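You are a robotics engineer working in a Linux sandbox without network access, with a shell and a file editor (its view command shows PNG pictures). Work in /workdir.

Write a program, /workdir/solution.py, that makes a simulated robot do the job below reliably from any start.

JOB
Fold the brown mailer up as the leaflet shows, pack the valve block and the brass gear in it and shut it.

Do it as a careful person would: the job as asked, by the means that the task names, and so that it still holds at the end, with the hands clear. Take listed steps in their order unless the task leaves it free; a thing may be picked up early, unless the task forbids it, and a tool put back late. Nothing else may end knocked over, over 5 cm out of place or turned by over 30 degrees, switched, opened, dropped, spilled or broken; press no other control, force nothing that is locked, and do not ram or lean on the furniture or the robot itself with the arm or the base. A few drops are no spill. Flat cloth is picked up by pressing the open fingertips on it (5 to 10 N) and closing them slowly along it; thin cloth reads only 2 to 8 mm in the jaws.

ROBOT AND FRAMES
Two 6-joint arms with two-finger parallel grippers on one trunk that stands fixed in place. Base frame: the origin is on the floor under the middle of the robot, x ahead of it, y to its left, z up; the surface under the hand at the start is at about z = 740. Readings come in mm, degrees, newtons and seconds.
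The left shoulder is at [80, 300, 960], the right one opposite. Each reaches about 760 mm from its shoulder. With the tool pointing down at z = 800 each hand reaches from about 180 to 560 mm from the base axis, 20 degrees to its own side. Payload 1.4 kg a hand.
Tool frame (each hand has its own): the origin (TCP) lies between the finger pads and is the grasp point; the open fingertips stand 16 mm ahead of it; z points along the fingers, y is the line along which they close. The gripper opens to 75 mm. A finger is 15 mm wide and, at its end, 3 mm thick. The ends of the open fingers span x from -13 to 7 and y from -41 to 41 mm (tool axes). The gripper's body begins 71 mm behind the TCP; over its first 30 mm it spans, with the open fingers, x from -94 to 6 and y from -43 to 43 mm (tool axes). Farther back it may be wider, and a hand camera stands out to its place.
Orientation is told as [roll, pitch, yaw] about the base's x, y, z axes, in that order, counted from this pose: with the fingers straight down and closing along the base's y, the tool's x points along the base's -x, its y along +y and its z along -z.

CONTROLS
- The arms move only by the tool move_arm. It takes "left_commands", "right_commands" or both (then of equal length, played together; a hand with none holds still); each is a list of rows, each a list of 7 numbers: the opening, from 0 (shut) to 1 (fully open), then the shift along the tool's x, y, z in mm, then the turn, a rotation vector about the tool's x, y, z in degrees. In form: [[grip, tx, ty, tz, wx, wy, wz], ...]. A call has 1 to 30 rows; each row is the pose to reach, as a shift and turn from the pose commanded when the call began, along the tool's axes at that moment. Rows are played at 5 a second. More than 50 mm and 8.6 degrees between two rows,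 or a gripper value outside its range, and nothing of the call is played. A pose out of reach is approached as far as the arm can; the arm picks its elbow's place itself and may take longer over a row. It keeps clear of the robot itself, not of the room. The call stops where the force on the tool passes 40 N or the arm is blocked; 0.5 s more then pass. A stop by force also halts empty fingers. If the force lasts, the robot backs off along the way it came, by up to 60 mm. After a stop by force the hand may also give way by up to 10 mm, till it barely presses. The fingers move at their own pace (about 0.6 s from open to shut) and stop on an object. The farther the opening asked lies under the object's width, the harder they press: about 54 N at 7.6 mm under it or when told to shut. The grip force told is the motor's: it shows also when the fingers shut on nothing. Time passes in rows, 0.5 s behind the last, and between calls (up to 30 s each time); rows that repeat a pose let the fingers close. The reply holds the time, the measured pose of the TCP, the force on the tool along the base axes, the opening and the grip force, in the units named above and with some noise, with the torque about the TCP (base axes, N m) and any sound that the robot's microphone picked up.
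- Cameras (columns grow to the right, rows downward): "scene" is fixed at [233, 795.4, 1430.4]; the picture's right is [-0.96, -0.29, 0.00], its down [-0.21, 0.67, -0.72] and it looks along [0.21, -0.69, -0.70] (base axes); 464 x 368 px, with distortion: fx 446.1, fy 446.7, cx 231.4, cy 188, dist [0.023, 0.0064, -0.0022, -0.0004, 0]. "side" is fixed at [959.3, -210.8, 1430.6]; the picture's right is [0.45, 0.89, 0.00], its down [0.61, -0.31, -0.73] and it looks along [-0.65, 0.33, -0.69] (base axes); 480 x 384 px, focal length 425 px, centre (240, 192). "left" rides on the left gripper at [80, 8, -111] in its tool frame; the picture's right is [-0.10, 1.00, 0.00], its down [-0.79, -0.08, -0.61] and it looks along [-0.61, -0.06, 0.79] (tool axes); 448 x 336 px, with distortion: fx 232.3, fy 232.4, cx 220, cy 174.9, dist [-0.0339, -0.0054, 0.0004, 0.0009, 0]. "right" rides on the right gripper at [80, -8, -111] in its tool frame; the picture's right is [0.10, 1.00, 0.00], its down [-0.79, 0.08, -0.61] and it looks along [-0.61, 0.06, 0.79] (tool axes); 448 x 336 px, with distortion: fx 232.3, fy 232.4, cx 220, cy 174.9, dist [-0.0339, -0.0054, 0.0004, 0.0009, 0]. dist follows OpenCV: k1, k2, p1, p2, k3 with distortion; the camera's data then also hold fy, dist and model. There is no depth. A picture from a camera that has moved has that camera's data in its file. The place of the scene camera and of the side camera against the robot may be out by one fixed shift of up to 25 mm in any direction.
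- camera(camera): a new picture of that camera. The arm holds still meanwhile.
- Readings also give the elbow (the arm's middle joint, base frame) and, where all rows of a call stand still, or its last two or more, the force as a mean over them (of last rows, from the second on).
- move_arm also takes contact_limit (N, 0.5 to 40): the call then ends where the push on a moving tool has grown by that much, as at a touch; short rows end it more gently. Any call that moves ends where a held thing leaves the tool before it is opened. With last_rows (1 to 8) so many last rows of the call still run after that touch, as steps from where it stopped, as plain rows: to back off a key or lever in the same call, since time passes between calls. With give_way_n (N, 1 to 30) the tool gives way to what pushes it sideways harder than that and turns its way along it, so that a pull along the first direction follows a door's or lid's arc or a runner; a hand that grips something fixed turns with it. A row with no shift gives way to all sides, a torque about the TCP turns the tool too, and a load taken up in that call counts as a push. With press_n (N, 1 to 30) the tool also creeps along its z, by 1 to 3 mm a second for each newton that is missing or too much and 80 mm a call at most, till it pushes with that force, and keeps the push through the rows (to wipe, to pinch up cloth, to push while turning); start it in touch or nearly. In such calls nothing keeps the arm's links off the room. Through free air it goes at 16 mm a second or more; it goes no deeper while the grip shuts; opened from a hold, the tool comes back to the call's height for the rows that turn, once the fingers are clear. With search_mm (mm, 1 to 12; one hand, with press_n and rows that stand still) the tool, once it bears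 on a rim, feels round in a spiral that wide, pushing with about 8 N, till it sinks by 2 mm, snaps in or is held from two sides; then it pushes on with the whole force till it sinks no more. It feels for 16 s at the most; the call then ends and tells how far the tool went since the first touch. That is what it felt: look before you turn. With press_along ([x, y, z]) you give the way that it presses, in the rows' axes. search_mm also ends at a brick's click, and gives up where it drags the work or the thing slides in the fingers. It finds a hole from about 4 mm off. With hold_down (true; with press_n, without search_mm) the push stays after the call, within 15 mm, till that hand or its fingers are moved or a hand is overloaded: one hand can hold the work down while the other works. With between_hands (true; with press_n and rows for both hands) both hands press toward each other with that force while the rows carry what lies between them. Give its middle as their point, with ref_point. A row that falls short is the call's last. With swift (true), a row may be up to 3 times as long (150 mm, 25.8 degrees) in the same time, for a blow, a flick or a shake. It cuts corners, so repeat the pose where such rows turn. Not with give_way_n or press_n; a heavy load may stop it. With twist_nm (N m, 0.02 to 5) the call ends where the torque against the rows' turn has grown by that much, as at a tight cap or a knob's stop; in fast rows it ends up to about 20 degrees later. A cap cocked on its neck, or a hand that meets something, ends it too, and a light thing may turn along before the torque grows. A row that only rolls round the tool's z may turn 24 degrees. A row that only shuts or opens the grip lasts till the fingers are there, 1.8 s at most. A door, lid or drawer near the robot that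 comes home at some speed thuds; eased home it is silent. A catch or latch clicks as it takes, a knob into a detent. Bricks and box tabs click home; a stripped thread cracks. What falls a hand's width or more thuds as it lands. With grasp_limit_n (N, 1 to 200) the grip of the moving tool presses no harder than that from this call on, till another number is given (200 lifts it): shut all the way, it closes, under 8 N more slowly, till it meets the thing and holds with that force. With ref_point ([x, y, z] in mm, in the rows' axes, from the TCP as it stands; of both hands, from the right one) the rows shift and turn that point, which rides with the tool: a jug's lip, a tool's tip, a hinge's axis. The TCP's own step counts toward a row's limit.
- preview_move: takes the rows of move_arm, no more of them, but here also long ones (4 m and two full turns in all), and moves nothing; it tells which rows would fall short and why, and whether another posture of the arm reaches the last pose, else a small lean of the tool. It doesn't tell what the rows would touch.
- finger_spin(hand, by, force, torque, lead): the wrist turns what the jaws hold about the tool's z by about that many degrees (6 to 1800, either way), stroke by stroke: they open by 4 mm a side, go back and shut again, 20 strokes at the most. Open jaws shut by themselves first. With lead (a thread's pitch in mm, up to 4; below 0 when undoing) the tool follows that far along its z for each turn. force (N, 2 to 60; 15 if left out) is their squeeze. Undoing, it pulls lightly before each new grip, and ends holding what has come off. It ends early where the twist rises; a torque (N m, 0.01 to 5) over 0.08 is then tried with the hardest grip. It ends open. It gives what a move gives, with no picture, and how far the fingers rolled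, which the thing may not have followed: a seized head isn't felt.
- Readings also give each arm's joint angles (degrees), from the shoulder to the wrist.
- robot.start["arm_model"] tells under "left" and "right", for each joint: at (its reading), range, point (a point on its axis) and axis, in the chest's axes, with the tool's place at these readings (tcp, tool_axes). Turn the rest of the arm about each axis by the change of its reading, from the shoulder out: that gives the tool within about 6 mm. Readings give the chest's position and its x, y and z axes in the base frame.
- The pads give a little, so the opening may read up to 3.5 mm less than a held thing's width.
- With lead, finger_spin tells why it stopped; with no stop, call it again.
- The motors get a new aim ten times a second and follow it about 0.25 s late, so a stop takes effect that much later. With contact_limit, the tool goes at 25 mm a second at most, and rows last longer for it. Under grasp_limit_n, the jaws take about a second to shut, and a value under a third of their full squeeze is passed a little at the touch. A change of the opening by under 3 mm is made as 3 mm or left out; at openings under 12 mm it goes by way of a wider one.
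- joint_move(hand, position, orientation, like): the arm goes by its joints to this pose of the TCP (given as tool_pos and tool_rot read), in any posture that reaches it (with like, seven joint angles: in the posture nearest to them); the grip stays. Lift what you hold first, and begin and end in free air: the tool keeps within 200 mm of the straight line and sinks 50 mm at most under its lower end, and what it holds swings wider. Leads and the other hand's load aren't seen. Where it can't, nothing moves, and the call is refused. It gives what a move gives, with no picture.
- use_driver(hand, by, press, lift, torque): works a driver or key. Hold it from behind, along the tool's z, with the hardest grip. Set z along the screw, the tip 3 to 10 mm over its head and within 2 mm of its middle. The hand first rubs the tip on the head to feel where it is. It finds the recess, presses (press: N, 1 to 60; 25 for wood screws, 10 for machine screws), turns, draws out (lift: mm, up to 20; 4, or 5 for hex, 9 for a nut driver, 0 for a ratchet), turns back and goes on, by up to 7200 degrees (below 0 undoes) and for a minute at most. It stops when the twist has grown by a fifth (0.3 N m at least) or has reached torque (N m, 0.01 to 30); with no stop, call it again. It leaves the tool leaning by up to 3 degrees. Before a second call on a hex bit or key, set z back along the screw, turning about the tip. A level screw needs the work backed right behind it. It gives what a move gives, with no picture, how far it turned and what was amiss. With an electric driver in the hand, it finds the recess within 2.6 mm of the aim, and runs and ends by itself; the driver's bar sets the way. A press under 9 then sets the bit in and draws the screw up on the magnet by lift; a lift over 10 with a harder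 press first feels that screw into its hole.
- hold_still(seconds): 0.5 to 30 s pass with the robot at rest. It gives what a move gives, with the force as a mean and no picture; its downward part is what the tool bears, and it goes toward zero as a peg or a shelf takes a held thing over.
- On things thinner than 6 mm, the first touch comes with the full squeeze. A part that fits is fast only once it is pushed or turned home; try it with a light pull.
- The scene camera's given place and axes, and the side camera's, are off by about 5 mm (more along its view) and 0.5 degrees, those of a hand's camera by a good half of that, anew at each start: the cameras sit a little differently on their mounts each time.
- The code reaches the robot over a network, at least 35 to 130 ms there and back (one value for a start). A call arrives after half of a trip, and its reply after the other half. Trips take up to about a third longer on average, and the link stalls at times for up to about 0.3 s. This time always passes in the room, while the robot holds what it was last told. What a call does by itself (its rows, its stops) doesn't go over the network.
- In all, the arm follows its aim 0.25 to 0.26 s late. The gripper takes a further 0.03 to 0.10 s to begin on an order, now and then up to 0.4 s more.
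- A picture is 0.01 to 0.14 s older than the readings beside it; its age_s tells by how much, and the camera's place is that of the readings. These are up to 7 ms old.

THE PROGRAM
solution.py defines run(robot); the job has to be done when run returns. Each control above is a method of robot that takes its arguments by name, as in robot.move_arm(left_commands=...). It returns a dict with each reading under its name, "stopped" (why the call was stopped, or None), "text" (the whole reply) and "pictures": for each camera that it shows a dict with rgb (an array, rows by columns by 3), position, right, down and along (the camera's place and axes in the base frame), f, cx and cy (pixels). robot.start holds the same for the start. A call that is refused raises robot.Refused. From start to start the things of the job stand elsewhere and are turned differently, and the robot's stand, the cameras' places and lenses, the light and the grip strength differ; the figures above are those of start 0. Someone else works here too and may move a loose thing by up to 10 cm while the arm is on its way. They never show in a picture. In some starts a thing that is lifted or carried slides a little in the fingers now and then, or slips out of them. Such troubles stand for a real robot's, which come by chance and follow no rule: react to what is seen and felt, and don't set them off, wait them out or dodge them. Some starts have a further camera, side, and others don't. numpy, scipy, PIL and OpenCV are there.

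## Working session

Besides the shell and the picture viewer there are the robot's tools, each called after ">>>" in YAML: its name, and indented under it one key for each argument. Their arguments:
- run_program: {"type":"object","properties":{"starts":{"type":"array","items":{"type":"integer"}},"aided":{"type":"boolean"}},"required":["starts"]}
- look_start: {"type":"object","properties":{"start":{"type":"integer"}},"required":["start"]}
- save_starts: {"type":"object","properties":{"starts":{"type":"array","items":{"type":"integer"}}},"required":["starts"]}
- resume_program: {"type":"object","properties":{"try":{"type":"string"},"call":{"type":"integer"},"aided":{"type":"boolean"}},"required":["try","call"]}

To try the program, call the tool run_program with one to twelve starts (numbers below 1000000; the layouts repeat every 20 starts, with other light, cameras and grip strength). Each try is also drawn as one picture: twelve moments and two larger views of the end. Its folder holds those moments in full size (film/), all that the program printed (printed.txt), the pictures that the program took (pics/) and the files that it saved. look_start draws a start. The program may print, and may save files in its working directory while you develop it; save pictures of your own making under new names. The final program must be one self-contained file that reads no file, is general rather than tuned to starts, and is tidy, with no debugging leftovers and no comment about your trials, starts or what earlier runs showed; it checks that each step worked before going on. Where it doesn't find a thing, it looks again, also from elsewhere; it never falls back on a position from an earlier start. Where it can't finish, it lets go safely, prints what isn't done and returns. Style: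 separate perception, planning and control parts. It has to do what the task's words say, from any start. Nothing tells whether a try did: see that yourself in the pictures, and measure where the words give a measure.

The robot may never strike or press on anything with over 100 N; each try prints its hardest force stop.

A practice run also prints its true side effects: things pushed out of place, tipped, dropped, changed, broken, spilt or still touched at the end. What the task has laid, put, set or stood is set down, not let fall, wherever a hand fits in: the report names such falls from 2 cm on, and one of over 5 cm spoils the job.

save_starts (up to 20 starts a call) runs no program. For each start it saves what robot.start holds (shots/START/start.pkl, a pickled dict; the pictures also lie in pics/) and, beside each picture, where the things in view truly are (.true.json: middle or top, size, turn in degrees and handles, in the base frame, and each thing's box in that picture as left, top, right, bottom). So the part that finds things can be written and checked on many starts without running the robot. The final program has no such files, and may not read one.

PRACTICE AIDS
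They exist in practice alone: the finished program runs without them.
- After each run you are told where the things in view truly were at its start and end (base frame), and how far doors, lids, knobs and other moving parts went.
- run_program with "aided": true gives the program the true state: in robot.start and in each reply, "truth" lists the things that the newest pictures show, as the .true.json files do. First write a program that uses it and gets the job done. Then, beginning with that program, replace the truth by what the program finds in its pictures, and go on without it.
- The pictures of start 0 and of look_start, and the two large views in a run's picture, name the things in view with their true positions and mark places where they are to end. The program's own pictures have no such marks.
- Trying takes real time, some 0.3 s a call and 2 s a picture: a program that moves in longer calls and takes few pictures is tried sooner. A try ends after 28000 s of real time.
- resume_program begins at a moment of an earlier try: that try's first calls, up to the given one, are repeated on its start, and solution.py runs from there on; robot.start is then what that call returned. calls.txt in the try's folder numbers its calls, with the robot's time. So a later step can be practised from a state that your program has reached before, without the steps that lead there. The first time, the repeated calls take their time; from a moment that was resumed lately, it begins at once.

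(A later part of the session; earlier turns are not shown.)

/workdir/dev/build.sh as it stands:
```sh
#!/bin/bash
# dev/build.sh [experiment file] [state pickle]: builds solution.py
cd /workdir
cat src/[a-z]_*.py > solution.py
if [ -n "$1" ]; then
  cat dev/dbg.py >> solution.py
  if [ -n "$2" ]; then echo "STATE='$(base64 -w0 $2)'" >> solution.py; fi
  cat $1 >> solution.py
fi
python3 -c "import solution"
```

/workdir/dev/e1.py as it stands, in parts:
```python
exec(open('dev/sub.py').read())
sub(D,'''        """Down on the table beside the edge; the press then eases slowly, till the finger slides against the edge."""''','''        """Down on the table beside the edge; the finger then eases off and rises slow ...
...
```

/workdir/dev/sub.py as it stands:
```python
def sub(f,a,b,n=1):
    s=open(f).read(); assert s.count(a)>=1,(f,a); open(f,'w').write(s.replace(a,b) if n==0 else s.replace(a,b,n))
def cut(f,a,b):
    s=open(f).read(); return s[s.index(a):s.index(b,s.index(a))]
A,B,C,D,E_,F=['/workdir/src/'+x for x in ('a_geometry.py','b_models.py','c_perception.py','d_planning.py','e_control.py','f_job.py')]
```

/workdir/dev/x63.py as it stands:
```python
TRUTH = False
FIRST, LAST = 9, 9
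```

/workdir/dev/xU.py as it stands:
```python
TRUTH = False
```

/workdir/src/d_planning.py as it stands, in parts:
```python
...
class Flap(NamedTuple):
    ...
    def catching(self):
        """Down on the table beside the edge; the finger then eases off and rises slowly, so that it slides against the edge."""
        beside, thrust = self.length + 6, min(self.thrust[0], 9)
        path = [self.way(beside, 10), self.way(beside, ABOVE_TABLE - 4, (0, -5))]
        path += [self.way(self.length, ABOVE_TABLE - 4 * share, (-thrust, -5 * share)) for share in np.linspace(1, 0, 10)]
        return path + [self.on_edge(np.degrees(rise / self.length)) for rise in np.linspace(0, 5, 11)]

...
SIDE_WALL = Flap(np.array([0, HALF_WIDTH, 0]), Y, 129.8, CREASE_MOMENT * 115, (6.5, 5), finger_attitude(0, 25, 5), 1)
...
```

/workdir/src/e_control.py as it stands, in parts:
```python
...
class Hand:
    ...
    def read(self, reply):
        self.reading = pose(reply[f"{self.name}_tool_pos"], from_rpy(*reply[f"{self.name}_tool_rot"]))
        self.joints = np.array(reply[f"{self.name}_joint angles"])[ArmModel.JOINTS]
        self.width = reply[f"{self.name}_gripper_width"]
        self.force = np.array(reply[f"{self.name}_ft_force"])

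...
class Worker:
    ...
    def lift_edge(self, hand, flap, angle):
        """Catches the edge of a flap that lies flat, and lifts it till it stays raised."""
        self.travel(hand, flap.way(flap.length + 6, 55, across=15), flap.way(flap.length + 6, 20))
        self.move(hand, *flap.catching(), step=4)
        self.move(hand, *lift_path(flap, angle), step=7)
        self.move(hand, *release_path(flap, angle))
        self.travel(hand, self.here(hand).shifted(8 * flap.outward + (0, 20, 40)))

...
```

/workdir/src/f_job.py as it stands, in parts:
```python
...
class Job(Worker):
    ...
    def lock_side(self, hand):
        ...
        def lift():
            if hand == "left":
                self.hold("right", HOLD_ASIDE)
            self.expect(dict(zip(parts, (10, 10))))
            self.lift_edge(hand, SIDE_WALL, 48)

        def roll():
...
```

>>> resume_program:
  try: "126_start92"
  call: 380
  aided: true

```text
start 92: the program ran to its end; ended at 1037 s after 104 calls; force stops 0; side effects: none; picture: runs/135_start92/film.png
truly, at the start (base frame, mm): brown mailer middle [424.0, 66.0, 741.0], turned -86.0 degrees; valve block middle [588.0, 263.0, 748.0], turned 150.0 degrees; brown mailer inside top [428.0, 67.0, 743.0], turned -86.0 degrees; brass gear middle [579.0, -185.0, 748.0], turned -55.0 degrees; brown mailer left inner wall middle [411.0, 265.0, 741.0], turned to 0.0 degrees (shut 90.0, open 0.0); brown mailer right inner wall middle [438.0, -132.0, 741.0], turned to 0.0 degrees (shut 90.0, open 0.0); brown mailer left wall top middle [414.0, 231.0, 741.0], turned to 0.0 degrees (shut 90.0, open 0.0); brown mailer right wall top middle [435.0, -98.0, 741.0], turned to 0.0 degrees (shut 90.0, open 0.0);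 brown mailer left front ear middle [330.0, 180.0, 741.0], turned to -0.0 degrees (shut 90.0, open 0.0); brown mailer left outer wall middle [416.0, 196.0, 741.0], turned to -0.0 degrees (shut 90.0, open 0.0); brown mailer right front ear middle [346.0, -59.0, 741.0], turned to -0.0 degrees (shut 90.0, open 0.0)
truly, at the end (base frame, mm): brown mailer middle [389.0, 3.0, 741.0], turned -91.0 degrees; valve block middle [426.0, 397.0, 748.0], turned -180.0 degrees; brown mailer inside top [393.0, 3.0, 743.0], turned -91.0 degrees; brass gear middle [426.0, -395.0, 748.0], turned -69.0 degrees; brown mailer right inner wall middle [386.0, -196.0, 744.0], turned to 1.2 degrees (shut 90.0, open 0.0); brown mailer left lid wing middle [446.0, 113.0, 860.0], turned to 0.0 degrees (shut 90.0, open 0.0); brown mailer right lid wing middle [443.0, -108.0, 860.0], turned to -0.3 degrees (shut 90.0, open 0.0); brown mailer right wall top middle [387.0, -162.0, 742.0], turned to 1.1 degrees (shut 90.0, open 0.0); brown mailer left wall top middle [391.0, 98.0, 805.0], turned to 89.6 degrees (shut 90.0, open 0.0); brown mailer left outer wall middle [391.0, 102.0, 773.0], turned to 89.6 degrees (shut 90.0, open 0.0); brown mailer right front ear middle [356.0, -92.0, 772.0], turned to 88.0 degrees (shut 90.0, open 0.0); brown mailer right outer wall middle [387.0, -127.0, 742.0], turned to 0.4 degrees (shut 90.0, open 0.0); brown mailer left inner wall middle [391.0, 95.0, 774.0], turned to 89.8 degrees (shut 90.0, open 0.0); brown mailer right back ear middle [419.0, -93.0, 772.0], turned to 87.8 degrees (shut 90.0, open 0.0); brown mailer tuck flap middle [444.0, 2.0, 942.0], turned to -0.8 degrees (shut 90.0, open 0.0); brown mailer lid middle [445.0, 2.0, 859.0], turned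 to 0.3 degrees (shut 90.0, open 0.0)
truly, parts that move: brown mailer left inner wall turns from 90 (shut) to 0 (open) degrees: 0 at the start, 0 to 89.8 on the way, 89.8 at the end; brown mailer right inner wall turns from 90 (shut) to 0 (open) degrees: 0 at the start, 0 to 10.4 on the way, 1.2 at the end; brown mailer left wall top turns from 90 (shut) to 0 (open) degrees: 0 at the start, 0 to 90.9 on the way, 89.6 at the end; brown mailer right wall top turns from 90 (shut) to 0 (open) degrees: 0 at the start, 0 to 10.7 on the way, 1.1 at the end; brown mailer left front ear turns from 90 (shut) to 0 (open) degrees: -0 at the start, -0 to -0 on the way, -0 at the end; brown mailer left outer wall turns from 90 (shut) to 0 (open) degrees: -0 at the start, -0 to 90.3 on the way, 89.6 at the end; brown mailer right front ear turns from 90 (shut) to 0 (open) degrees: -0 at the start, -0 to 88 on the way, 88 at the end; brown mailer right lid wing turns from 90 (shut) to 0 (open) degrees: 0 at the start, -0.3 to 0 on the way, -0.3 at the end
STOPPED 9 probe
389.4 3.0 y-0.9 t0 F=90? B=90? lfe=90? lbe=90? lo=90 lr=90 li=90 rfe=88 rbe=88
```

```bash
cd /workdir && grep "NOTE\|PRINT" runs/135_start92/log.txt | cut -c1-150
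```

```text
NOTE 5 11 2.8(7,4) -0.3(7,6) -0.6(8,6) -0.5(8,6) -0.1(9,6)
NOTE 6.5 11 -0.3(6,6) -0.2(5,8) -0.1(6,8) 0.2(7,8) 0.8(8,7)
NOTE 6.5 21 -0.2(7,6) 0.6(6,7) 0.9(6,7) 0.5(8,7) 1.2(6,8)
NOTE 8 21 -0.6(6,8) 0.5(4,10) 1.0(6,8) 1.4(6,9) 1.1(4,11)
PRINT STOPPED 9 probe
PRINT 389.4 3.0 y-0.9 t0 F=90? B=90? lfe=90? lbe=90? lo=90 lr=90 li=90 rfe=88 rbe=88
```

```bash
cd /workdir && python3 - <<'EOF'
exec(open('dev/sub.py').read())
sub(D,'for rise in np.linspace(0, 5, 11)]','for rise in np.linspace(0, 5, 19)]')
sub(F,'''            self.lift_edge(hand, SIDE_WALL, 48)
''','''            self.lift_edge(hand, SIDE_WALL, 15)
            self.lift_edge(hand, SIDE_WALL, 48)
''')
sub(E_,'''"""Catches the edge of a flap that lies flat, and lifts it till it stays raised."""''','''"""Catches the edge of a flap and lifts it. After a small lift it rests off the table, which gives a surer catch."""''')
EOF
dev/build.sh dev/x63.py runs/126_start92/s9.pkl
```

```text
(no output)
```

>>> resume_program:
  try: "126_start92"
  call: 380
  aided: true

```text
start 92: the program ran to its end; ended at 888 s after 50 calls; force stops 0; side effects: none; picture: runs/136_start92/film.png
truly, at the start (base frame, mm): brown mailer middle [424.0, 66.0, 741.0], turned -86.0 degrees; valve block middle [588.0, 263.0, 748.0], turned 150.0 degrees; brown mailer inside top [428.0, 67.0, 743.0], turned -86.0 degrees; brass gear middle [579.0, -185.0, 748.0], turned -55.0 degrees; brown mailer left inner wall middle [411.0, 265.0, 741.0], turned to 0.0 degrees (shut 90.0, open 0.0); brown mailer right inner wall middle [438.0, -132.0, 741.0], turned to 0.0 degrees (shut 90.0, open 0.0); brown mailer left wall top middle [414.0, 231.0, 741.0], turned to 0.0 degrees (shut 90.0, open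 0.0); brown mailer right wall top middle [435.0, -98.0, 741.0], turned to 0.0 degrees (shut 90.0, open 0.0); brown mailer left front ear middle [330.0, 180.0, 741.0], turned to -0.0 degrees (shut 90.0, open 0.0); brown mailer left outer wall middle [416.0, 196.0, 741.0], turned to -0.0 degrees (shut 90.0, open 0.0); brown mailer right front ear middle [346.0, -59.0, 741.0], turned to -0.0 degrees (shut 90.0, open 0.0)
truly, at the end (base frame, mm): brown mailer middle [389.0, 2.0, 741.0], turned -90.0 degrees; valve block middle [426.0, 397.0, 748.0], turned -180.0 degrees; brown mailer inside top [393.0, 2.0, 743.0], turned -90.0 degrees; brass gear middle [426.0, -395.0, 748.0], turned -69.0 degrees; brown mailer left lid wing middle [446.0, 112.0, 860.0], turned to 0.0 degrees (shut 90.0, open 0.0); brown mailer right lid wing middle [444.0, -109.0, 860.0], turned to 0.0 degrees (shut 90.0, open 0.0); brown mailer left wall top middle [390.0, 97.0, 805.0], turned to 89.3 degrees (shut 90.0, open 0.0); brown mailer right wall top middle [388.0, -93.0, 804.0], turned to 91.3 degrees (shut 90.0, open 0.0); brown mailer right front ear middle [357.0, -93.0, 772.0], turned to 89.5 degrees (shut 90.0, open 0.0); brown mailer left outer wall middle [390.0, 100.0, 773.0], turned to 89.6 degrees (shut 90.0, open 0.0); brown mailer right outer wall middle [388.0, -97.0, 773.0], turned to 89.6 degrees (shut 90.0, open 0.0); brown mailer left inner wall middle [390.0, 93.0, 774.0], turned to 90.0 degrees (shut 90.0, open 0.0); brown mailer right inner wall middle [388.0, -90.0, 773.0], turned to 88.1 degrees (shut 90.0, open 0.0); brown mailer right back ear middle [420.0, -94.0, 772.0], turned to 89.5 degrees (shut 90.0, open 0.0); brown mailer tuck flap middle [444.0, 1.0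, 942.0], turned to -0.8 degrees (shut 90.0, open 0.0); brown mailer lid middle [445.0, 1.0, 859.0], turned to 0.4 degrees (shut 90.0, open 0.0)
truly, parts that move: brown mailer left inner wall turns from 90 (shut) to 0 (open) degrees: 0 at the start, 0 to 90 on the way, 90 at the end; brown mailer right inner wall turns from 90 (shut) to 0 (open) degrees: 0 at the start, 0 to 107.9 on the way, 88.1 at the end; brown mailer left wall top turns from 90 (shut) to 0 (open) degrees: 0 at the start, 0 to 90.6 on the way, 89.3 at the end; brown mailer right wall top turns from 90 (shut) to 0 (open) degrees: 0 at the start, 0 to 95.7 on the way, 91.3 at the end; brown mailer left front ear turns from 90 (shut) to 0 (open) degrees: -0 at the start, -0 to 89.8 on the way, 89.5 at the end; brown mailer left outer wall turns from 90 (shut) to 0 (open) degrees: -0 at the start, -0 to 90.4 on the way, 89.6 at the end; brown mailer right front ear turns from 90 (shut) to 0 (open) degrees: -0 at the start, -0 to 90.1 on the way, 89.5 at the end; brown mailer right lid wing turns from 90 (shut) to 0 (open) degrees: 0 at the start, 0 to 0 on the way, 0 at the end
388.2 2.2 y-0.4 t0
```

```bash
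cd /workdir && grep -v '~' runs/136_start92/log.txt | cut -c1-170; grep "lift_edge" runs/136_start92/trace.txt | sed 's/| l at.*>>/>>/; s/| l at.*//' | cut -c1-200
```

```text
=== 9 right side call 380 t=769
#402 t=824 SEE0 385.4 5.2 y-0.3 t0 F=90 B=91 lfe=90 lbe=90 lo=90 lr=91 li=90 rfe=88 rbe=88 ro=14? | err [-1.1 -1.9 -0.1] ro:18/14 rr:-4/1 a=0.61 3s 
  #413 EXTRA act:2149>seat_side:1665 {'heard': 'click, click'} None
#428 t=887 SEE1 388.2 2.2 y-0.4 t0  | err [ 0.2  1.3 -0.3] rfe:99/90 rbe:96/90 rr:98/91 ri:94/88 a=0.58 10s 
=== 10 END call 428 t=887
PRINT 388.2 2.2 y-0.4 t0 
383 lift_edge:1559 r at=-0,-234,20 err=-3.7,-4.0,-1.4 ff=0,0,0 P=0,1,-1 F=1 w=75 >> 
384 lift_edge:1560 r at=-0,-228,5 err=-1.0,6.5,-0.3 ff=0,7,0 P=-1,3,2 F=3 w=75 >> 
385 lift_edge:1560 r at=0,-228,7 err=-0.5,6.5,-0.2 ff=0,7,0 P=-1,3,2 F=4 w=75 >> 
386 lift_edge:1561 r at=0,-224,36 err=0.8,8.1,0.6 ff=0,7,-0 P=-0,5,2 F=5 w=75 >> x=385 ro=8 rr=8 ri=8
387 lift_edge:1562 r at=-0,-238,9 err=-0.2,-0.4,-1.2 ff=0,0,0 P=-2,-2,1 F=3 w=75 >> ro=0 rr=1 ri=1
388 lift_edge:1563 r at=-0,-266,49 err=4.0,-0.5,0.7 ff=0,0,0 P=1,0,1 F=2 w=75 >> 
389 lift_edge:1559 r at=-0,-234,20 err=-5.4,-2.0,-1.5 ff=0,0,0 P=-1,-0,-2 F=2 w=75 >> 
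390 lift_edge:1560 r at=-0,-228,5 err=-2.0,6.8,-0.8 ff=0,7,0 P=-0,3,2 F=4 w=75 >> 
391 lift_edge:1560 r at=0,-228,7 err=-1.0,6.9,-0.9 ff=0,7,0 P=-1,4,3 F=5 w=75 >> 
392 lift_edge:1561 r at=0,-185,98 err=0.2,9.1,-2.0 ff=0,5,-3 P=-0,2,2 F=3 w=75 >> yaw=0 ro=37 rr=13 ri=12
393 lift_edge:1562 r at=-0,-230,50 err=-0.9,-0.7,-0.6 ff=0,0,0 P=-2,-1,1 F=3 w=75 >> ro=14 rr=1 ri=1
394 lift_edge:1563 r at=-0,-258,90 err=4.7,-0.3,0.8 ff=0,0,0 P=1,-0,2 F=2 w=75 >> 
```

```bash
cd /workdir && cp -r src dev/src_137 && dev/build.sh && python3 dev/unused.py; dev/build.sh dev/xU.py
```

```text
def run 2207
long lines 0 140
```

>>> run_program:
  starts: [101,104,106,107,108,109,111,112,113,114,116,119]
  aided: true

```text
start 101: the program ran to its end; ended at 1155 s after 563 calls; force stops 0; side effects: none; picture: runs/137_start101/film.png
truly, at the start (base frame, mm): brown mailer middle [341.0, -38.0, 741.0], turned -72.0 degrees; valve block middle [483.0, 294.0, 748.0], turned -80.0 degrees; brown mailer inside top [344.0, -37.0, 743.0], turned -72.0 degrees; brass gear middle [524.0, -240.0, 748.0], turned 171.0 degrees; brown mailer right inner wall middle [402.0, -227.0, 741.0], turned to 0.0 degrees (shut 90.0, open 0.0); brown mailer right front ear middle [295.0, -179.0, 741.0], turned to -0.0 degrees (shut 90.0, open 0.0); brown mailer right wall top middle [391.0, -195.0, 741.0], turned to 0.0 degrees (shut 90.0, open 0.0); brown mailer left inner wall middle [279.0, 151.0, 741.0], turned to 0.0 degrees (shut 90.0, open 0.0); brown mailer right outer wall middle [381.0, -162.0, 741.0], turned to -0.0 degrees (shut 90.0, open 0.0)
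truly, at the end (base frame, mm): brown mailer middle [363.0, -3.0, 741.0], turned -86.0 degrees; valve block middle [363.0, 33.0, 751.0], turned 3.0 degrees; brown mailer inside top [367.0, -3.0, 743.0], turned -86.0 degrees; brass gear middle [363.0, -37.0, 751.0], turned 145.0 degrees; brown mailer left wall top middle [357.0, 92.0, 805.0], turned to 89.9 degrees (shut 90.0, open 0.0); brown mailer right wall top middle [370.0, -98.0, 804.0], turned to 91.4 degrees (shut 90.0, open 0.0); brown mailer right front ear middle [338.0, -100.0, 772.0], turned to 89.5 degrees (shut 90.0, open 0.0); brown mailer left outer wall middle [357.0, 95.0, 773.0], turned to 89.6 degrees (shut 90.0, open 0.0); brown mailer right outer wall middle [370.0, -101.0, 773.0], turned to 89.6 degrees (shut 90.0, open 0.0); brown mailer left front ear middle [325.0, 90.0, 772.0], turned to 89.5 degrees (shut 90.0, open 0.0); brown mailer left inner wall middle [357.0, 88.0, 774.0], turned to 89.5 degrees (shut 90.0, open 0.0); brown mailer right lid wing middle [370.0, -90.0, 779.0], turned to 89.0 degrees (shut 90.0, open 0.0); brown mailer right inner wall middle [369.0, -94.0, 773.0], turned to 87.9 degrees (shut 90.0, open 0.0); brown mailer left lid wing middle [358.0, 83.0, 779.0], turned to 90.9 degrees (shut 90.0, open 0.0); brown mailer left back ear middle [388.0, 94.0, 771.0], turned to 89.5 degrees (shut 90.0, open 0.0); brown mailer right back ear middle [400.0, -96.0, 771.0], turned to 89.5 degrees (shut 90.0, open 0.0)
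truly, parts that move: brown mailer right inner wall turns from 90 (shut) to 0 (open) degrees: 0 at the start, 0 to 107.6 on the way, 87.9 at the end; brown mailer right front ear turns from 90 (shut) to 0 (open) degrees: -0 at the start, -69.4 to 172 on the way, 89.5 at the end; brown mailer right wall top turns from 90 (shut) to 0 (open) degrees: 0 at the start, 0 to 96.2 on the way, 91.4 at the end; brown mailer left inner wall turns from 90 (shut) to 0 (open) degrees: 0 at the start, 0 to 107.7 on the way, 89.5 at the end; brown mailer right outer wall turns from 90 (shut) to 0 (open) degrees: -0 at the start, -0.1 to 90.4 on the way, 89.6 at the end; brown mailer left wall top turns from 90 (shut) to 0 (open) degrees: 0 at the start, 0 to 96.5 on the way, 89.9 at the end; brown mailer left back ear turns from 90 (shut) to 0 (open) degrees: 0 at the start, 0 to 159.8 on the way, 89.5 at the end; brown mailer left outer wall turns from 90 (shut) to 0 (open) degrees: -0 at the start, -0 to 90.4 on the way, 89.6 at the end
363.4 -3.0 y3.9 t0 L=91? T=88?

start 104: the program ran to its end; ended at 1165 s after 593 calls; force stops 0; side effects: none; picture: runs/137_start104/film.png
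truly, at the start (base frame, mm): brown mailer middle [257.0, 134.0, 741.0], turned -85.0 degrees; valve block middle [409.0, 345.0, 748.0], turned -142.0 degrees; brown mailer inside top [261.0, 134.0, 743.0], turned -85.0 degrees; brass gear middle [310.0, -195.0, 748.0], turned 54.0 degrees; brown mailer right wall top middle [271.0, -30.0, 741.0], turned to 0.0 degrees (shut 90.0, open 0.0); brown mailer right outer wall middle [268.0, 4.0, 741.0], turned to -0.0 degrees (shut 90.0, open 0.0); brown mailer right inner wall middle [274.0, -64.0, 741.0], turned to 0.0 degrees (shut 90.0, open 0.0); brown mailer right back ear middle [354.0, 22.0, 741.0], turned to 0.0 degrees (shut 90.0, open 0.0); brown mailer right front ear middle [181.0, 7.0, 741.0], turned to -0.0 degrees (shut 90.0, open 0.0); brown mailer back wall middle [345.0, 141.0, 741.0], turned to -0.0 degrees (shut 90.0, open 0.0); brown mailer right lid wing middle [441.0, 39.0, 741.0], turned to 0.0 degrees (shut 90.0, open 0.0); brown mailer front wall middle [170.0, 126.0, 741.0], turned to 0.0 degrees (shut 90.0, open 0.0); brown mailer left inner wall middle [240.0, 332.0, 741.0], turned to 0.0 degrees (shut 90.0, open 0.0); brown mailer left wall top middle [243.0, 298.0, 741.0], turned to 0.0 degrees (shut 90.0, open 0.0); brown mailer left back ear middle [333.0, 261.0, 741.0], turned to 0.0 degrees (shut 90.0, open 0.0); brown mailer left outer wall middle [246.0, 263.0, 741.0], turned to -0.0 degrees (shut 90.0, open 0.0)
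truly, at the end (base frame, mm): brown mailer middle [382.0, -3.0, 741.0], turned -89.0 degrees; valve block middle [380.0, 30.0, 751.0], turned -180.0 degrees; brown mailer inside top [386.0, -3.0, 743.0], turned -89.0 degrees; brass gear middle [379.0, -37.0, 751.0], turned -20.0 degrees; brown mailer right wall top middle [384.0, -98.0, 804.0], turned to 90.8 degrees (shut 90.0, open 0.0); brown mailer left wall top middle [381.0, 93.0, 804.0], turned to 90.7 degrees (shut 90.0, open 0.0); brown mailer right front ear middle [352.0, -98.0, 772.0], turned to 89.5 degrees (shut 90.0, open 0.0); brown mailer left front ear middle [349.0, 92.0, 772.0], turned to 89.5 degrees (shut 90.0, open 0.0); brown mailer right outer wall middle [384.0, -101.0, 773.0], turned to 89.6 degrees (shut 90.0, open 0.0); brown mailer left outer wall middle [381.0, 96.0, 773.0], turned to 89.6 degrees (shut 90.0, open 0.0); brown mailer right inner wall middle [384.0, -94.0, 773.0], turned to 88.5 degrees (shut 90.0, open 0.0); brown mailer right lid wing middle [384.0, -89.0, 779.0], turned to 90.3 degrees (shut 90.0, open 0.0); brown mailer left lid wing middle [382.0, 85.0, 779.0], turned to 89.2 degrees (shut 90.0, open 0.0); brown mailer left inner wall middle [381.0, 89.0, 773.0], turned to 88.7 degrees (shut 90.0, open 0.0); brown mailer right back ear middle [415.0, -97.0, 771.0], turned to 89.5 degrees (shut 90.0, open 0.0); brown mailer left back ear middle [412.0, 93.0, 771.0], turned to 89.5 degrees (shut 90.0, open 0.0)
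truly, parts that move: brown mailer right wall top turns from 90 (shut) to 0 (open) degrees: 0 at the start, 0 to 97 on the way, 90.8 at the end; brown mailer right outer wall turns from 90 (shut) to 0 (open) degrees: -0 at the start, -0 to 90.4 on the way, 89.6 at the end; brown mailer right inner wall turns from 90 (shut) to 0 (open) degrees: 0 at the start, 0 to 107.2 on the way, 88.5 at the end; brown mailer right back ear turns from 90 (shut) to 0 (open) degrees: 0 at the start, -0.9 to 169.3 on the way, 89.5 at the end; brown mailer right front ear turns from 90 (shut) to 0 (open) degrees: -0 at the start, -68.3 to 172 on the way, 89.5 at the end; brown mailer back wall turns from 90 (shut) to 0 (open) degrees: -0 at the start, -0 to 91.2 on the way, 91.2 at the end; brown mailer right lid wing turns from 90 (shut) to 0 (open) degrees: 0 at the start, -0.2 to 166.5 on the way, 90.3 at the end; brown mailer front wall turns from 90 (shut) to 0 (open) degrees: 0 at the start, 0 to 158.3 on the way, 89.2 at the end
setting the valve block aside: the valve block has been moved
382.4 -2.6 y0.8 t0 L=91? T=88?

start 106: the program ran to its end; ended at 1205 s after 619 calls; force stops 0; side effects: none; picture: runs/137_start106/film.png
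truly, at the start (base frame, mm): brown mailer middle [320.0, -43.0, 741.0], turned -105.0 degrees; valve block middle [473.0, 177.0, 748.0], turned -116.0 degrees; brown mailer inside top [324.0, -44.0, 743.0], turned -105.0 degrees; brass gear middle [479.0, -339.0, 748.0], turned -164.0 degrees; brown mailer left inner wall middle [373.0, 149.0, 741.0], turned to 0.0 degrees (shut 90.0, open 0.0); brown mailer right inner wall middle [267.0, -235.0, 741.0], turned to 0.0 degrees (shut 90.0, open 0.0); brown mailer left wall top middle [364.0, 116.0, 741.0], turned to 0.0 degrees (shut 90.0, open 0.0); brown mailer left front ear middle [268.0, 96.0, 741.0], turned to -0.0 degrees (shut 90.0, open 0.0); brown mailer right wall top middle [276.0, -202.0, 741.0], turned to 0.0 degrees (shut 90.0, open 0.0); brown mailer left outer wall middle [355.0, 83.0, 741.0], turned to -0.0 degrees (shut 90.0, open 0.0); brown mailer right back ear middle [372.0, -181.0, 741.0], turned to 0.0 degrees (shut 90.0, open 0.0); brown mailer right outer wall middle [286.0, -168.0, 741.0], turned to -0.0 degrees (shut 90.0, open 0.0); brown mailer right lid wing middle [459.0, -195.0, 741.0], turned to 0.0 degrees (shut 90.0, open 0.0)
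truly, at the end (base frame, mm): brown mailer middle [366.0, -1.0, 741.0], turned -85.0 degrees; valve block middle [364.0, 33.0, 751.0], turned -176.0 degrees; brown mailer inside top [370.0, -1.0, 743.0], turned -85.0 degrees; brass gear middle [364.0, -34.0, 751.0], turned 140.0 degrees; brown mailer left wall top middle [359.0, 94.0, 804.0], turned to 90.5 degrees (shut 90.0, open 0.0); brown mailer right wall top middle [374.0, -96.0, 804.0], turned to 91.0 degrees (shut 90.0, open 0.0); brown mailer left outer wall middle [359.0, 97.0, 773.0], turned to 89.6 degrees (shut 90.0, open 0.0); brown mailer left front ear middle [327.0, 91.0, 772.0], turned to 89.5 degrees (shut 90.0, open 0.0); brown mailer right outer wall middle [374.0, -99.0, 773.0], turned to 89.6 degrees (shut 90.0, open 0.0); brown mailer left inner wall middle [359.0, 90.0, 773.0], turned to 88.9 degrees (shut 90.0, open 0.0); brown mailer left lid wing middle [360.0, 85.0, 779.0], turned to 91.7 degrees (shut 90.0, open 0.0); brown mailer right inner wall middle [374.0, -92.0, 773.0], turned to 88.4 degrees (shut 90.0, open 0.0); brown mailer right lid wing middle [374.0, -87.0, 779.0], turned to 91.5 degrees (shut 90.0, open 0.0); brown mailer left back ear middle [390.0, 96.0, 771.0], turned to 89.5 degrees (shut 90.0, open 0.0); brown mailer right back ear middle [405.0, -93.0, 771.0], turned to 89.5 degrees (shut 90.0, open 0.0); brown mailer lid middle [367.0, -1.0, 802.0], turned to 91.2 degrees (shut 90.0, open 0.0)
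truly, parts that move: brown mailer left inner wall turns from 90 (shut) to 0 (open) degrees: 0 at the start, 0 to 102.4 on the way, 88.9 at the end; brown mailer right inner wall turns from 90 (shut) to 0 (open) degrees: 0 at the start, 0 to 102 on the way, 88.4 at the end; brown mailer left wall top turns from 90 (shut) to 0 (open) degrees: 0 at the start, 0 to 95 on the way, 90.5 at the end; brown mailer left front ear turns from 90 (shut) to 0 (open) degrees: -0 at the start, -70.8 to 172 on the way, 89.5 at the end; brown mailer right wall top turns from 90 (shut) to 0 (open) degrees: 0 at the start, 0 to 98.1 on the way, 91 at the end; brown mailer left outer wall turns from 90 (shut) to 0 (open) degrees: -0 at the start, -4.9 to 90.4 on the way, 89.6 at the end; brown mailer right back ear turns from 90 (shut) to 0 (open) degrees: 0 at the start, -1.1 to 170 on the way, 89.5 at the end; brown mailer right outer wall turns from 90 (shut) to 0 (open) degrees: -0 at the start, -0 to 90.2 on the way, 89.6 at the end
packing the brass gear: the brass gear has been moved
366.4 -0.8 y4.4 t0 L=91 T=88?

start 107: the program ran to its end; ended at 1189 s after 582 calls; force stops 0; side effects: none; picture: runs/137_start107/film.png
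truly, at the start (base frame, mm): brown mailer middle [358.0, -96.0, 741.0], turned -86.0 degrees; valve block middle [484.0, 236.0, 748.0], turned 70.0 degrees; brown mailer inside top [362.0, -96.0, 743.0], turned -86.0 degrees; brass gear middle [585.0, -321.0, 748.0], turned -124.0 degrees; brown mailer left inner wall middle [345.0, 103.0, 741.0], turned to 0.0 degrees (shut 90.0, open 0.0); brown mailer left wall top middle [347.0, 69.0, 741.0], turned to 0.0 degrees (shut 90.0, open 0.0); brown mailer left outer wall middle [349.0, 34.0, 741.0], turned to -0.0 degrees (shut 90.0, open 0.0); brown mailer left front ear middle [264.0, 18.0, 741.0], turned to -0.0 degrees (shut 90.0, open 0.0); brown mailer left back ear middle [437.0, 30.0, 741.0], turned to 0.0 degrees (shut 90.0, open 0.0); brown mailer front wall middle [271.0, -102.0, 741.0], turned to 0.0 degrees (shut 90.0, open 0.0); brown mailer left lid wing middle [525.0, 26.0, 741.0], turned to 0.0 degrees (shut 90.0, open 0.0); brown mailer back wall middle [446.0, -90.0, 741.0], turned to -0.0 degrees (shut 90.0, open 0.0); brown mailer lid middle [532.0, -84.0, 741.0], turned to -0.0 degrees (shut 90.0, open 0.0); brown mailer right inner wall middle [372.0, -294.0, 741.0], turned to 0.0 degrees (shut 90.0, open 0.0); brown mailer right front ear middle [280.0, -221.0, 741.0], turned to -0.0 degrees (shut 90.0, open 0.0); brown mailer right outer wall middle [367.0, -225.0, 741.0], turned to -0.0 degrees (shut 90.0, open 0.0)
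truly, at the end (base frame, mm): brown mailer middle [375.0, 1.0, 741.0], turned -92.0 degrees; valve block middle [376.0, 36.0, 751.0], turned -2.0 degrees; brown mailer inside top [379.0, 0.0, 743.0], turned -92.0 degrees; brass gear middle [369.0, -33.0, 751.0], turned -155.0 degrees; brown mailer right wall top middle [372.0, -95.0, 804.0], turned to 91.4 degrees (shut 90.0, open 0.0); brown mailer left wall top middle [377.0, 96.0, 805.0], turned to 89.8 degrees (shut 90.0, open 0.0); brown mailer left front ear middle [346.0, 97.0, 772.0], turned to 89.5 degrees (shut 90.0, open 0.0); brown mailer right front ear middle [340.0, -94.0, 772.0], turned to 89.5 degrees (shut 90.0, open 0.0); brown mailer right outer wall middle [372.0, -98.0, 773.0], turned to 89.6 degrees (shut 90.0, open 0.0); brown mailer left outer wall middle [377.0, 99.0, 773.0], turned to 89.6 degrees (shut 90.0, open 0.0); brown mailer right inner wall middle [372.0, -91.0, 773.0], turned to 87.9 degrees (shut 90.0, open 0.0); brown mailer right lid wing middle [373.0, -87.0, 779.0], turned to 89.0 degrees (shut 90.0, open 0.0); brown mailer left inner wall middle [377.0, 92.0, 774.0], turned to 89.6 degrees (shut 90.0, open 0.0); brown mailer left lid wing middle [378.0, 88.0, 779.0], turned to 89.8 degrees (shut 90.0, open 0.0); brown mailer right back ear middle [403.0, -95.0, 771.0], turned to 89.5 degrees (shut 90.0, open 0.0); brown mailer left back ear middle [408.0, 95.0, 771.0], turned to 89.5 degrees (shut 90.0, open 0.0)
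truly, parts that move: brown mailer left inner wall turns from 90 (shut) to 0 (open) degrees: 0 at the start, 0 to 107.9 on the way, 89.6 at the end; brown mailer left wall top turns from 90 (shut) to 0 (open) degrees: 0 at the start, 0 to 97.4 on the way, 89.8 at the end; brown mailer left outer wall turns from 90 (shut) to 0 (open) degrees: -0 at the start, -0 to 90.4 on the way, 89.6 at the end; brown mailer left front ear turns from 90 (shut) to 0 (open) degrees: -0 at the start, -72.5 to 172 on the way, 89.5 at the end; brown mailer left back ear turns from 90 (shut) to 0 (open) degrees: 0 at the start, 0 to 159.5 on the way, 89.5 at the end; brown mailer front wall turns from 90 (shut) to 0 (open) degrees: 0 at the start, 0 to 159.6 on the way, 89.2 at the end; brown mailer left lid wing turns from 90 (shut) to 0 (open) degrees: 0 at the start, -0.9 to 172 on the way, 89.8 at the end; brown mailer back wall turns from 90 (shut) to 0 (open) degrees: -0 at the start, -0 to 91.2 on the way, 91.2 at the end
setting the valve block aside: the valve block has been moved
374.6 0.6 y-1.5 t0 L=91? T=88?

start 108: the program ran to its end; ended at 1496 s after 785 calls; force stops 0; side effects: none; picture: runs/137_start108/film.png
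truly, at the start (base frame, mm): brown mailer middle [285.0, 58.0, 741.0], turned -87.0 degrees; valve block middle [407.0, 328.0, 748.0], turned -51.0 degrees; brown mailer inside top [289.0, 58.0, 743.0], turned -87.0 degrees; brass gear middle [493.0, -237.0, 748.0], turned -172.0 degrees; brown mailer left back ear middle [365.0, 183.0, 741.0], turned to 0.0 degrees (shut 90.0, open 0.0); brown mailer left lid wing middle [453.0, 178.0, 741.0], turned to 0.0 degrees (shut 90.0, open 0.0); brown mailer left outer wall middle [278.0, 188.0, 741.0], turned to -0.0 degrees (shut 90.0, open 0.0); brown mailer left wall top middle [276.0, 222.0, 741.0], turned to 0.0 degrees (shut 90.0, open 0.0); brown mailer right outer wall middle [293.0, -72.0, 741.0], turned to -0.0 degrees (shut 90.0, open 0.0); brown mailer right wall top middle [295.0, -107.0, 741.0], turned to 0.0 degrees (shut 90.0, open 0.0); brown mailer left inner wall middle [274.0, 257.0, 741.0], turned to 0.0 degrees (shut 90.0, open 0.0); brown mailer right inner wall middle [297.0, -141.0, 741.0], turned to 0.0 degrees (shut 90.0, open 0.0); brown mailer right front ear middle [206.0, -67.0, 741.0], turned to -0.0 degrees (shut 90.0, open 0.0); brown mailer back wall middle [373.0, 63.0, 741.0], turned to -0.0 degrees (shut 90.0, open 0.0); brown mailer lid middle [459.0, 68.0, 741.0], turned to -0.0 degrees (shut 90.0, open 0.0); brown mailer right back ear middle [379.0, -57.0, 741.0], turned to 0.0 degrees (shut 90.0, open 0.0)
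truly, at the end (base frame, mm): brown mailer middle [362.0, -2.0, 741.0], turned -88.0 degrees; valve block middle [359.0, 33.0, 751.0], turned 2.0 degrees; brass gear middle [364.0, -36.0, 751.0], turned 161.0 degrees; brown mailer right wall top middle [366.0, -98.0, 804.0], turned to 91.2 degrees (shut 90.0, open 0.0); brown mailer left wall top middle [358.0, 93.0, 805.0], turned to 89.9 degrees (shut 90.0, open 0.0); brown mailer right front ear middle [334.0, -99.0, 772.0], turned to 89.5 degrees (shut 90.0, open 0.0); brown mailer right outer wall middle [366.0, -101.0, 773.0], turned to 89.6 degrees (shut 90.0, open 0.0); brown mailer left outer wall middle [358.0, 96.0, 773.0], turned to 89.6 degrees (shut 90.0, open 0.0); brown mailer left front ear middle [326.0, 91.0, 772.0], turned to 89.5 degrees (shut 90.0, open 0.0); brown mailer right lid wing middle [367.0, -90.0, 779.0], turned to 89.1 degrees (shut 90.0, open 0.0); brown mailer right inner wall middle [366.0, -94.0, 773.0], turned to 88.2 degrees (shut 90.0, open 0.0); brown mailer left inner wall middle [358.0, 89.0, 774.0], turned to 89.5 degrees (shut 90.0, open 0.0); brown mailer left lid wing middle [359.0, 85.0, 779.0], turned to 89.1 degrees (shut 90.0, open 0.0); brown mailer left back ear middle [389.0, 94.0, 771.0], turned to 89.5 degrees (shut 90.0, open 0.0); brown mailer lid middle [362.0, -2.0, 802.0], turned to 91.2 degrees (shut 90.0, open 0.0); brown mailer front wall middle [305.0, -5.0, 773.0], turned to 89.2 degrees (shut 90.0, open 0.0)
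truly, parts that move: brown mailer left back ear turns from 90 (shut) to 0 (open) degrees: 0 at the start, 0 to 160.9 on the way, 89.5 at the end; brown mailer left lid wing turns from 90 (shut) to 0 (open) degrees: 0 at the start, 0 to 169.8 on the way, 89.1 at the end; brown mailer left outer wall turns from 90 (shut) to 0 (open) degrees: -0 at the start, -0 to 90.4 on the way, 89.6 at the end; brown mailer left wall top turns from 90 (shut) to 0 (open) degrees: 0 at the start, 0 to 98 on the way, 89.9 at the end; brown mailer right outer wall turns from 90 (shut) to 0 (open) degrees: -0 at the start, -0 to 90.4 on the way, 89.6 at the end; brown mailer right wall top turns from 90 (shut) to 0 (open) degrees: 0 at the start, 0 to 96.9 on the way, 91.2 at the end; brown mailer left inner wall turns from 90 (shut) to 0 (open) degrees: 0 at the start, 0 to 107 on the way, 89.5 at the end; brown mailer right inner wall turns from 90 (shut) to 0 (open) degrees: 0 at the start, 0 to 107.3 on the way, 88.2 at the end
setting the valve block aside: the valve block has been moved
raising the front wall: left hand out of reach, approached as far as the arm can: row 3 (r
raising the front wall: left hand out of reach, approached as far as the arm can: row 3 (r
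raising the front wall: left hand out of reach, approached as far as the arm can: row 3 (r
raising the front wall: left hand out of reach, approached as far as the arm can: row 3 (r
raising the front wall: left hand out of reach, approached as far as the arm can: row 3 (r
raising the front wall: left hand out of reach, approached as far as the arm can: row 3 (r
raising the front wall: left hand out of reach, approached as far as the arm can: row 3 (r
362.0 -2.4 y2.4 t0 L=91 T=88?

start 109: the program ran to its end; ended at 1221 s after 629 calls; force stops 0; side effects: none; picture: runs/137_start109/film.png
truly, at the start (base frame, mm): brown mailer middle [295.0, -116.0, 741.0], turned -63.0 degrees; valve block middle [427.0, 144.0, 748.0], turned 48.0 degrees; brown mailer inside top [298.0, -114.0, 743.0], turned -63.0 degrees; brass gear middle [444.0, -345.0, 748.0], turned 71.0 degrees; brown mailer left back ear middle [318.0, 30.0, 741.0], turned to 0.0 degrees (shut 90.0, open 0.0); brown mailer left outer wall middle [236.0, 1.0, 741.0], turned to -0.0 degrees (shut 90.0, open 0.0); brown mailer left wall top middle [221.0, 32.0, 741.0], turned to 0.0 degrees (shut 90.0, open 0.0); brown mailer left inner wall middle [205.0, 62.0, 741.0], turned to 0.0 degrees (shut 90.0, open 0.0); brown mailer right outer wall middle [353.0, -232.0, 741.0], turned to -0.0 degrees (shut 90.0, open 0.0); brown mailer right wall top middle [369.0, -263.0, 741.0], turned to 0.0 degrees (shut 90.0, open 0.0); brown mailer right front ear middle [271.0, -262.0, 741.0], turned to -0.0 degrees (shut 90.0, open 0.0); brown mailer left lid wing middle [401.0, 61.0, 741.0], turned to 0.0 degrees (shut 90.0, open 0.0); brown mailer left front ear middle [163.0, -47.0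, 741.0], turned to -0.0 degrees (shut 90.0, open 0.0); brown mailer back wall middle [373.0, -76.0, 741.0], turned to -0.0 degrees (shut 90.0, open 0.0); brown mailer right inner wall middle [384.0, -294.0, 741.0], turned to 0.0 degrees (shut 90.0, open 0.0); brown mailer right back ear middle [426.0, -184.0, 741.0], turned to 0.0 degrees (shut 90.0, open 0.0)
truly, at the end (base frame, mm): brown mailer middle [375.0, 1.0, 741.0], turned -88.0 degrees; valve block middle [374.0, 38.0, 751.0], turned 1.0 degrees; brown mailer inside top [379.0, 1.0, 743.0], turned -88.0 degrees; brown mailer left wall top middle [372.0, 96.0, 805.0], turned to 89.8 degrees (shut 90.0, open 0.0); brown mailer right wall top middle [378.0, -94.0, 804.0], turned to 91.0 degrees (shut 90.0, open 0.0); brown mailer left outer wall middle [372.0, 100.0, 773.0], turned to 89.6 degrees (shut 90.0, open 0.0); brown mailer right outer wall middle [378.0, -97.0, 773.0], turned to 89.6 degrees (shut 90.0, open 0.0); brown mailer left inner wall middle [372.0, 93.0, 774.0], turned to 89.6 degrees (shut 90.0, open 0.0); brown mailer left lid wing middle [373.0, 87.0, 779.0], turned to 93.4 degrees (shut 90.0, open 0.0); brown mailer right inner wall middle [378.0, -90.0, 773.0], turned to 88.4 degrees (shut 90.0, open 0.0); brown mailer right lid wing middle [379.0, -86.0, 779.0], turned to 90.3 degrees (shut 90.0, open 0.0); brown mailer left back ear middle [403.0, 97.0, 771.0], turned to 89.5 degrees (shut 90.0, open 0.0); brown mailer lid middle [375.0, 1.0, 802.0], turned to 91.1 degrees (shut 90.0, open 0.0); brown mailer front wall middle [318.0, -1.0, 773.0], turned to 89.2 degrees (shut 90.0, open 0.0); brown mailer tuck flap middle [321.0, -1.0, 772.0], turned to 88.5 degrees (shut 90.0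, open 0.0); brown mailer back wall middle [431.0, 3.0, 773.0], turned to 91.2 degrees (shut 90.0, open 0.0)
truly, parts that move: brown mailer left back ear turns from 90 (shut) to 0 (open) degrees: 0 at the start, 0 to 157.5 on the way, 89.5 at the end; brown mailer left outer wall turns from 90 (shut) to 0 (open) degrees: -0 at the start, -5.3 to 90.4 on the way, 89.6 at the end; brown mailer left wall top turns from 90 (shut) to 0 (open) degrees: 0 at the start, 0 to 95.6 on the way, 89.8 at the end; brown mailer left inner wall turns from 90 (shut) to 0 (open) degrees: 0 at the start, 0 to 108.3 on the way, 89.6 at the end; brown mailer right outer wall turns from 90 (shut) to 0 (open) degrees: -0 at the start, -0 to 90.4 on the way, 89.6 at the end; brown mailer right wall top turns from 90 (shut) to 0 (open) degrees: 0 at the start, 0 to 96.3 on the way, 91 at the end; brown mailer right front ear turns from 90 (shut) to 0 (open) degrees: -0 at the start, -71.1 to 172 on the way, 89.5 at the end; brown mailer left lid wing turns from 90 (shut) to 0 (open) degrees: 0 at the start, -0.9 to 168.2 on the way, 93.4 at the end
packing the brass gear: the brass gear is not in the fingers
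375.2 1.0 y1.8 t0 L=91 T=88 lw=93

start 111: the program ran to its end; ended at 1138 s after 578 calls; force stops 0; side effects: none; picture: runs/137_start111/film.png
truly, at the start (base frame, mm): brown mailer middle [317.0, 17.0, 741.0], turned -108.0 degrees; valve block middle [514.0, 364.0, 748.0], turned 73.0 degrees; brown mailer inside top [321.0, 16.0, 743.0], turned -108.0 degrees; brass gear middle [395.0, -353.0, 748.0], turned 103.0 degrees; brown mailer left outer wall middle [357.0, 141.0, 741.0], turned to -0.0 degrees (shut 90.0, open 0.0); brown mailer left front ear middle [271.0, 158.0, 741.0], turned to -0.0 degrees (shut 90.0, open 0.0); brown mailer left wall top middle [367.0, 174.0, 741.0], turned to 0.0 degrees (shut 90.0, open 0.0); brown mailer right outer wall middle [278.0, -107.0, 741.0], turned to -0.0 degrees (shut 90.0, open 0.0); brown mailer right back ear middle [363.0, -123.0, 741.0], turned to 0.0 degrees (shut 90.0, open 0.0); brown mailer right wall top middle [267.0, -140.0, 741.0], turned to 0.0 degrees (shut 90.0, open 0.0); brown mailer right inner wall middle [257.0, -172.0, 741.0], turned to 0.0 degrees (shut 90.0, open 0.0); brown mailer left inner wall middle [378.0, 207.0, 741.0], turned to 0.0 degrees (shut 90.0, open 0.0); brown mailer front wall middle [234.0, 44.0, 741.0], turned to 0.0 degrees (shut 90.0, open 0.0); brown mailer left back ear middle [436.0, 105.0, 741.0], turned to 0.0 degrees (shut 90.0, open 0.0); brown mailer right front ear middle [198.0, -71.0, 741.0], turned to -0.0 degrees (shut 90.0, open 0.0); brown mailer right lid wing middle [450.0, -141.0, 741.0], turned to 0.0 degrees (shut 90.0, open 0.0)
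truly, at the end (base frame, mm): brown mailer middle [364.0, 0.0, 741.0], turned -88.0 degrees; valve block middle [361.0, 32.0, 751.0], turned 2.0 degrees; brown mailer inside top [368.0, 0.0, 743.0], turned -88.0 degrees; brass gear middle [363.0, -30.0, 751.0], turned 75.0 degrees; brown mailer left wall top middle [360.0, 95.0, 805.0], turned to 89.7 degrees (shut 90.0, open 0.0); brown mailer right wall top middle [368.0, -96.0, 804.0], turned to 90.8 degrees (shut 90.0, open 0.0); brown mailer right front ear middle [336.0, -97.0, 772.0], turned to 89.5 degrees (shut 90.0, open 0.0); brown mailer left front ear middle [328.0, 93.0, 772.0], turned to 89.5 degrees (shut 90.0, open 0.0); brown mailer left outer wall middle [360.0, 98.0, 773.0], turned to 89.6 degrees (shut 90.0, open 0.0); brown mailer right outer wall middle [368.0, -99.0, 773.0], turned to 89.6 degrees (shut 90.0, open 0.0); brown mailer left inner wall middle [360.0, 91.0, 774.0], turned to 89.7 degrees (shut 90.0, open 0.0); brown mailer left lid wing middle [361.0, 87.0, 779.0], turned to 89.4 degrees (shut 90.0, open 0.0); brown mailer right inner wall middle [368.0, -92.0, 773.0], turned to 88.6 degrees (shut 90.0, open 0.0); brown mailer right lid wing middle [368.0, -87.0, 779.0], turned to 90.8 degrees (shut 90.0, open 0.0); brown mailer left back ear middle [391.0, 96.0, 771.0], turned to 89.5 degrees (shut 90.0, open 0.0); brown mailer right back ear middle [399.0, -94.0, 771.0], turned to 89.5 degrees (shut 90.0, open 0.0)
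truly, parts that move: brown mailer left outer wall turns from 90 (shut) to 0 (open) degrees: -0 at the start, -4.6 to 90.4 on the way, 89.6 at the end; brown mailer left front ear turns from 90 (shut) to 0 (open) degrees: -0 at the start, -63 to 172 on the way, 89.5 at the end; brown mailer left wall top turns from 90 (shut) to 0 (open) degrees: 0 at the start, 0 to 98.2 on the way, 89.7 at the end; brown mailer right outer wall turns from 90 (shut) to 0 (open) degrees: -0 at the start, -0 to 90.4 on the way, 89.6 at the end; brown mailer right back ear turns from 90 (shut) to 0 (open) degrees: 0 at the start, -1.2 to 168.8 on the way, 89.5 at the end; brown mailer right wall top turns from 90 (shut) to 0 (open) degrees: 0 at the start, 0 to 97.9 on the way, 90.8 at the end; brown mailer right inner wall turns from 90 (shut) to 0 (open) degrees: 0 at the start, 0 to 107.4 on the way, 88.6 at the end; brown mailer left inner wall turns from 90 (shut) to 0 (open) degrees: 0 at the start, 0 to 107.5 on the way, 89.7 at the end
364.0 -0.4 y2.4 t0 L=91? T=88?

start 112: the program ran to its end; ended at 1235 s after 624 calls; force stops 0; side effects: none; picture: runs/137_start112/film.png
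truly, at the start (base frame, mm): brown mailer middle [424.0, 66.0, 741.0], turned -86.0 degrees; valve block middle [588.0, 263.0, 748.0], turned 150.0 degrees; brown mailer inside top [428.0, 67.0, 743.0], turned -86.0 degrees; brass gear middle [579.0, -185.0, 748.0], turned -55.0 degrees; brown mailer left inner wall middle [411.0, 265.0, 741.0], turned to 0.0 degrees (shut 90.0, open 0.0); brown mailer left wall top middle [414.0, 231.0, 741.0], turned to 0.0 degrees (shut 90.0, open 0.0); brown mailer left front ear middle [330.0, 180.0, 741.0], turned to -0.0 degrees (shut 90.0, open 0.0); brown mailer right inner wall middle [438.0, -132.0, 741.0], turned to 0.0 degrees (shut 90.0, open 0.0); brown mailer left outer wall middle [416.0, 196.0, 741.0], turned to -0.0 degrees (shut 90.0, open 0.0)
truly, at the end (base frame, mm): brown mailer middle [374.0, -3.0, 741.0], turned -89.0 degrees; valve block middle [370.0, 31.0, 751.0], turned -179.0 degrees; brown mailer inside top [378.0, -3.0, 743.0], turned -89.0 degrees; brass gear middle [371.0, -35.0, 751.0], turned -83.0 degrees; brown mailer right wall top middle [376.0, -98.0, 804.0], turned to 91.3 degrees (shut 90.0, open 0.0); brown mailer left wall top middle [371.0, 92.0, 805.0], turned to 90.2 degrees (shut 90.0, open 0.0); brown mailer right front ear middle [344.0, -99.0, 772.0], turned to 89.5 degrees (shut 90.0, open 0.0); brown mailer right outer wall middle [376.0, -102.0, 773.0], turned to 89.6 degrees (shut 90.0, open 0.0); brown mailer left front ear middle [340.0, 91.0, 772.0], turned to 89.5 degrees (shut 90.0, open 0.0); brown mailer left outer wall middle [371.0, 95.0, 773.0], turned to 89.6 degrees (shut 90.0, open 0.0); brown mailer right inner wall middle [376.0, -95.0, 773.0], turned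 to 88.1 degrees (shut 90.0, open 0.0); brown mailer right lid wing middle [377.0, -90.0, 779.0], turned to 89.6 degrees (shut 90.0, open 0.0); brown mailer left inner wall middle [372.0, 88.0, 774.0], turned to 89.1 degrees (shut 90.0, open 0.0); brown mailer left lid wing middle [373.0, 84.0, 779.0], turned to 90.0 degrees (shut 90.0, open 0.0); brown mailer right back ear middle [407.0, -98.0, 771.0], turned to 89.5 degrees (shut 90.0, open 0.0); brown mailer left back ear middle [402.0, 93.0, 771.0], turned to 89.5 degrees (shut 90.0, open 0.0)
truly, parts that move: brown mailer left inner wall turns from 90 (shut) to 0 (open) degrees: 0 at the start, 0 to 107.1 on the way, 89.1 at the end; brown mailer left wall top turns from 90 (shut) to 0 (open) degrees: 0 at the start, 0 to 98.5 on the way, 90.2 at the end; brown mailer left front ear turns from 90 (shut) to 0 (open) degrees: -0 at the start, -70.7 to 172 on the way, 89.5 at the end; brown mailer right inner wall turns from 90 (shut) to 0 (open) degrees: 0 at the start, 0 to 107.4 on the way, 88.1 at the end; brown mailer left outer wall turns from 90 (shut) to 0 (open) degrees: -0 at the start, -0 to 90.4 on the way, 89.6 at the end; brown mailer left back ear turns from 90 (shut) to 0 (open) degrees: 0 at the start, 0 to 157.9 on the way, 89.5 at the end; brown mailer right wall top turns from 90 (shut) to 0 (open) degrees: 0 at the start, 0 to 96.9 on the way, 91.3 at the end; brown mailer front wall turns from 90 (shut) to 0 (open) degrees: 0 at the start, 0 to 159.1 on the way, 89.2 at the end
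packing the brass gear: the brass gear is not in the fingers
373.6 -3.4 y1.5 t0 L=91? T=88?

start 113: the program ran to its end; ended at 261 s after 200 calls; force stops 0; side effects: none; picture: runs/137_start113/film.png
truly, at the start (base frame, mm): brown mailer middle [271.0, 70.0, 741.0], turned -63.0 degrees; valve block middle [439.0, 318.0, 748.0], turned 10.0 degrees; brown mailer inside top [274.0, 72.0, 743.0], turned -63.0 degrees; brass gear middle [524.0, -304.0, 748.0], turned -5.0 degrees; brown mailer left inner wall middle [181.0, 248.0, 741.0], turned to 0.0 degrees (shut 90.0, open 0.0); brown mailer left wall top middle [197.0, 217.0, 741.0], turned to 0.0 degrees (shut 90.0, open 0.0); brown mailer left back ear middle [294.0, 216.0, 741.0], turned to 0.0 degrees (shut 90.0, open 0.0); brown mailer left lid wing middle [377.0, 247.0, 741.0], turned to 0.0 degrees (shut 90.0, open 0.0); brown mailer left outer wall middle [212.0, 186.0, 741.0], turned to -0.0 degrees (shut 90.0, open 0.0); brown mailer right inner wall middle [360.0, -108.0, 741.0], turned to 0.0 degrees (shut 90.0, open 0.0); brown mailer right front ear middle [247.0, -76.0, 741.0], turned to -0.0 degrees (shut 90.0, open 0.0); brown mailer right wall top middle [345.0, -77.0, 741.0], turned to 0.0 degrees (shut 90.0, open 0.0); brown mailer left front ear middle [139.0, 138.0, 741.0], turned to -0.0 degrees (shut 90.0, open 0.0)
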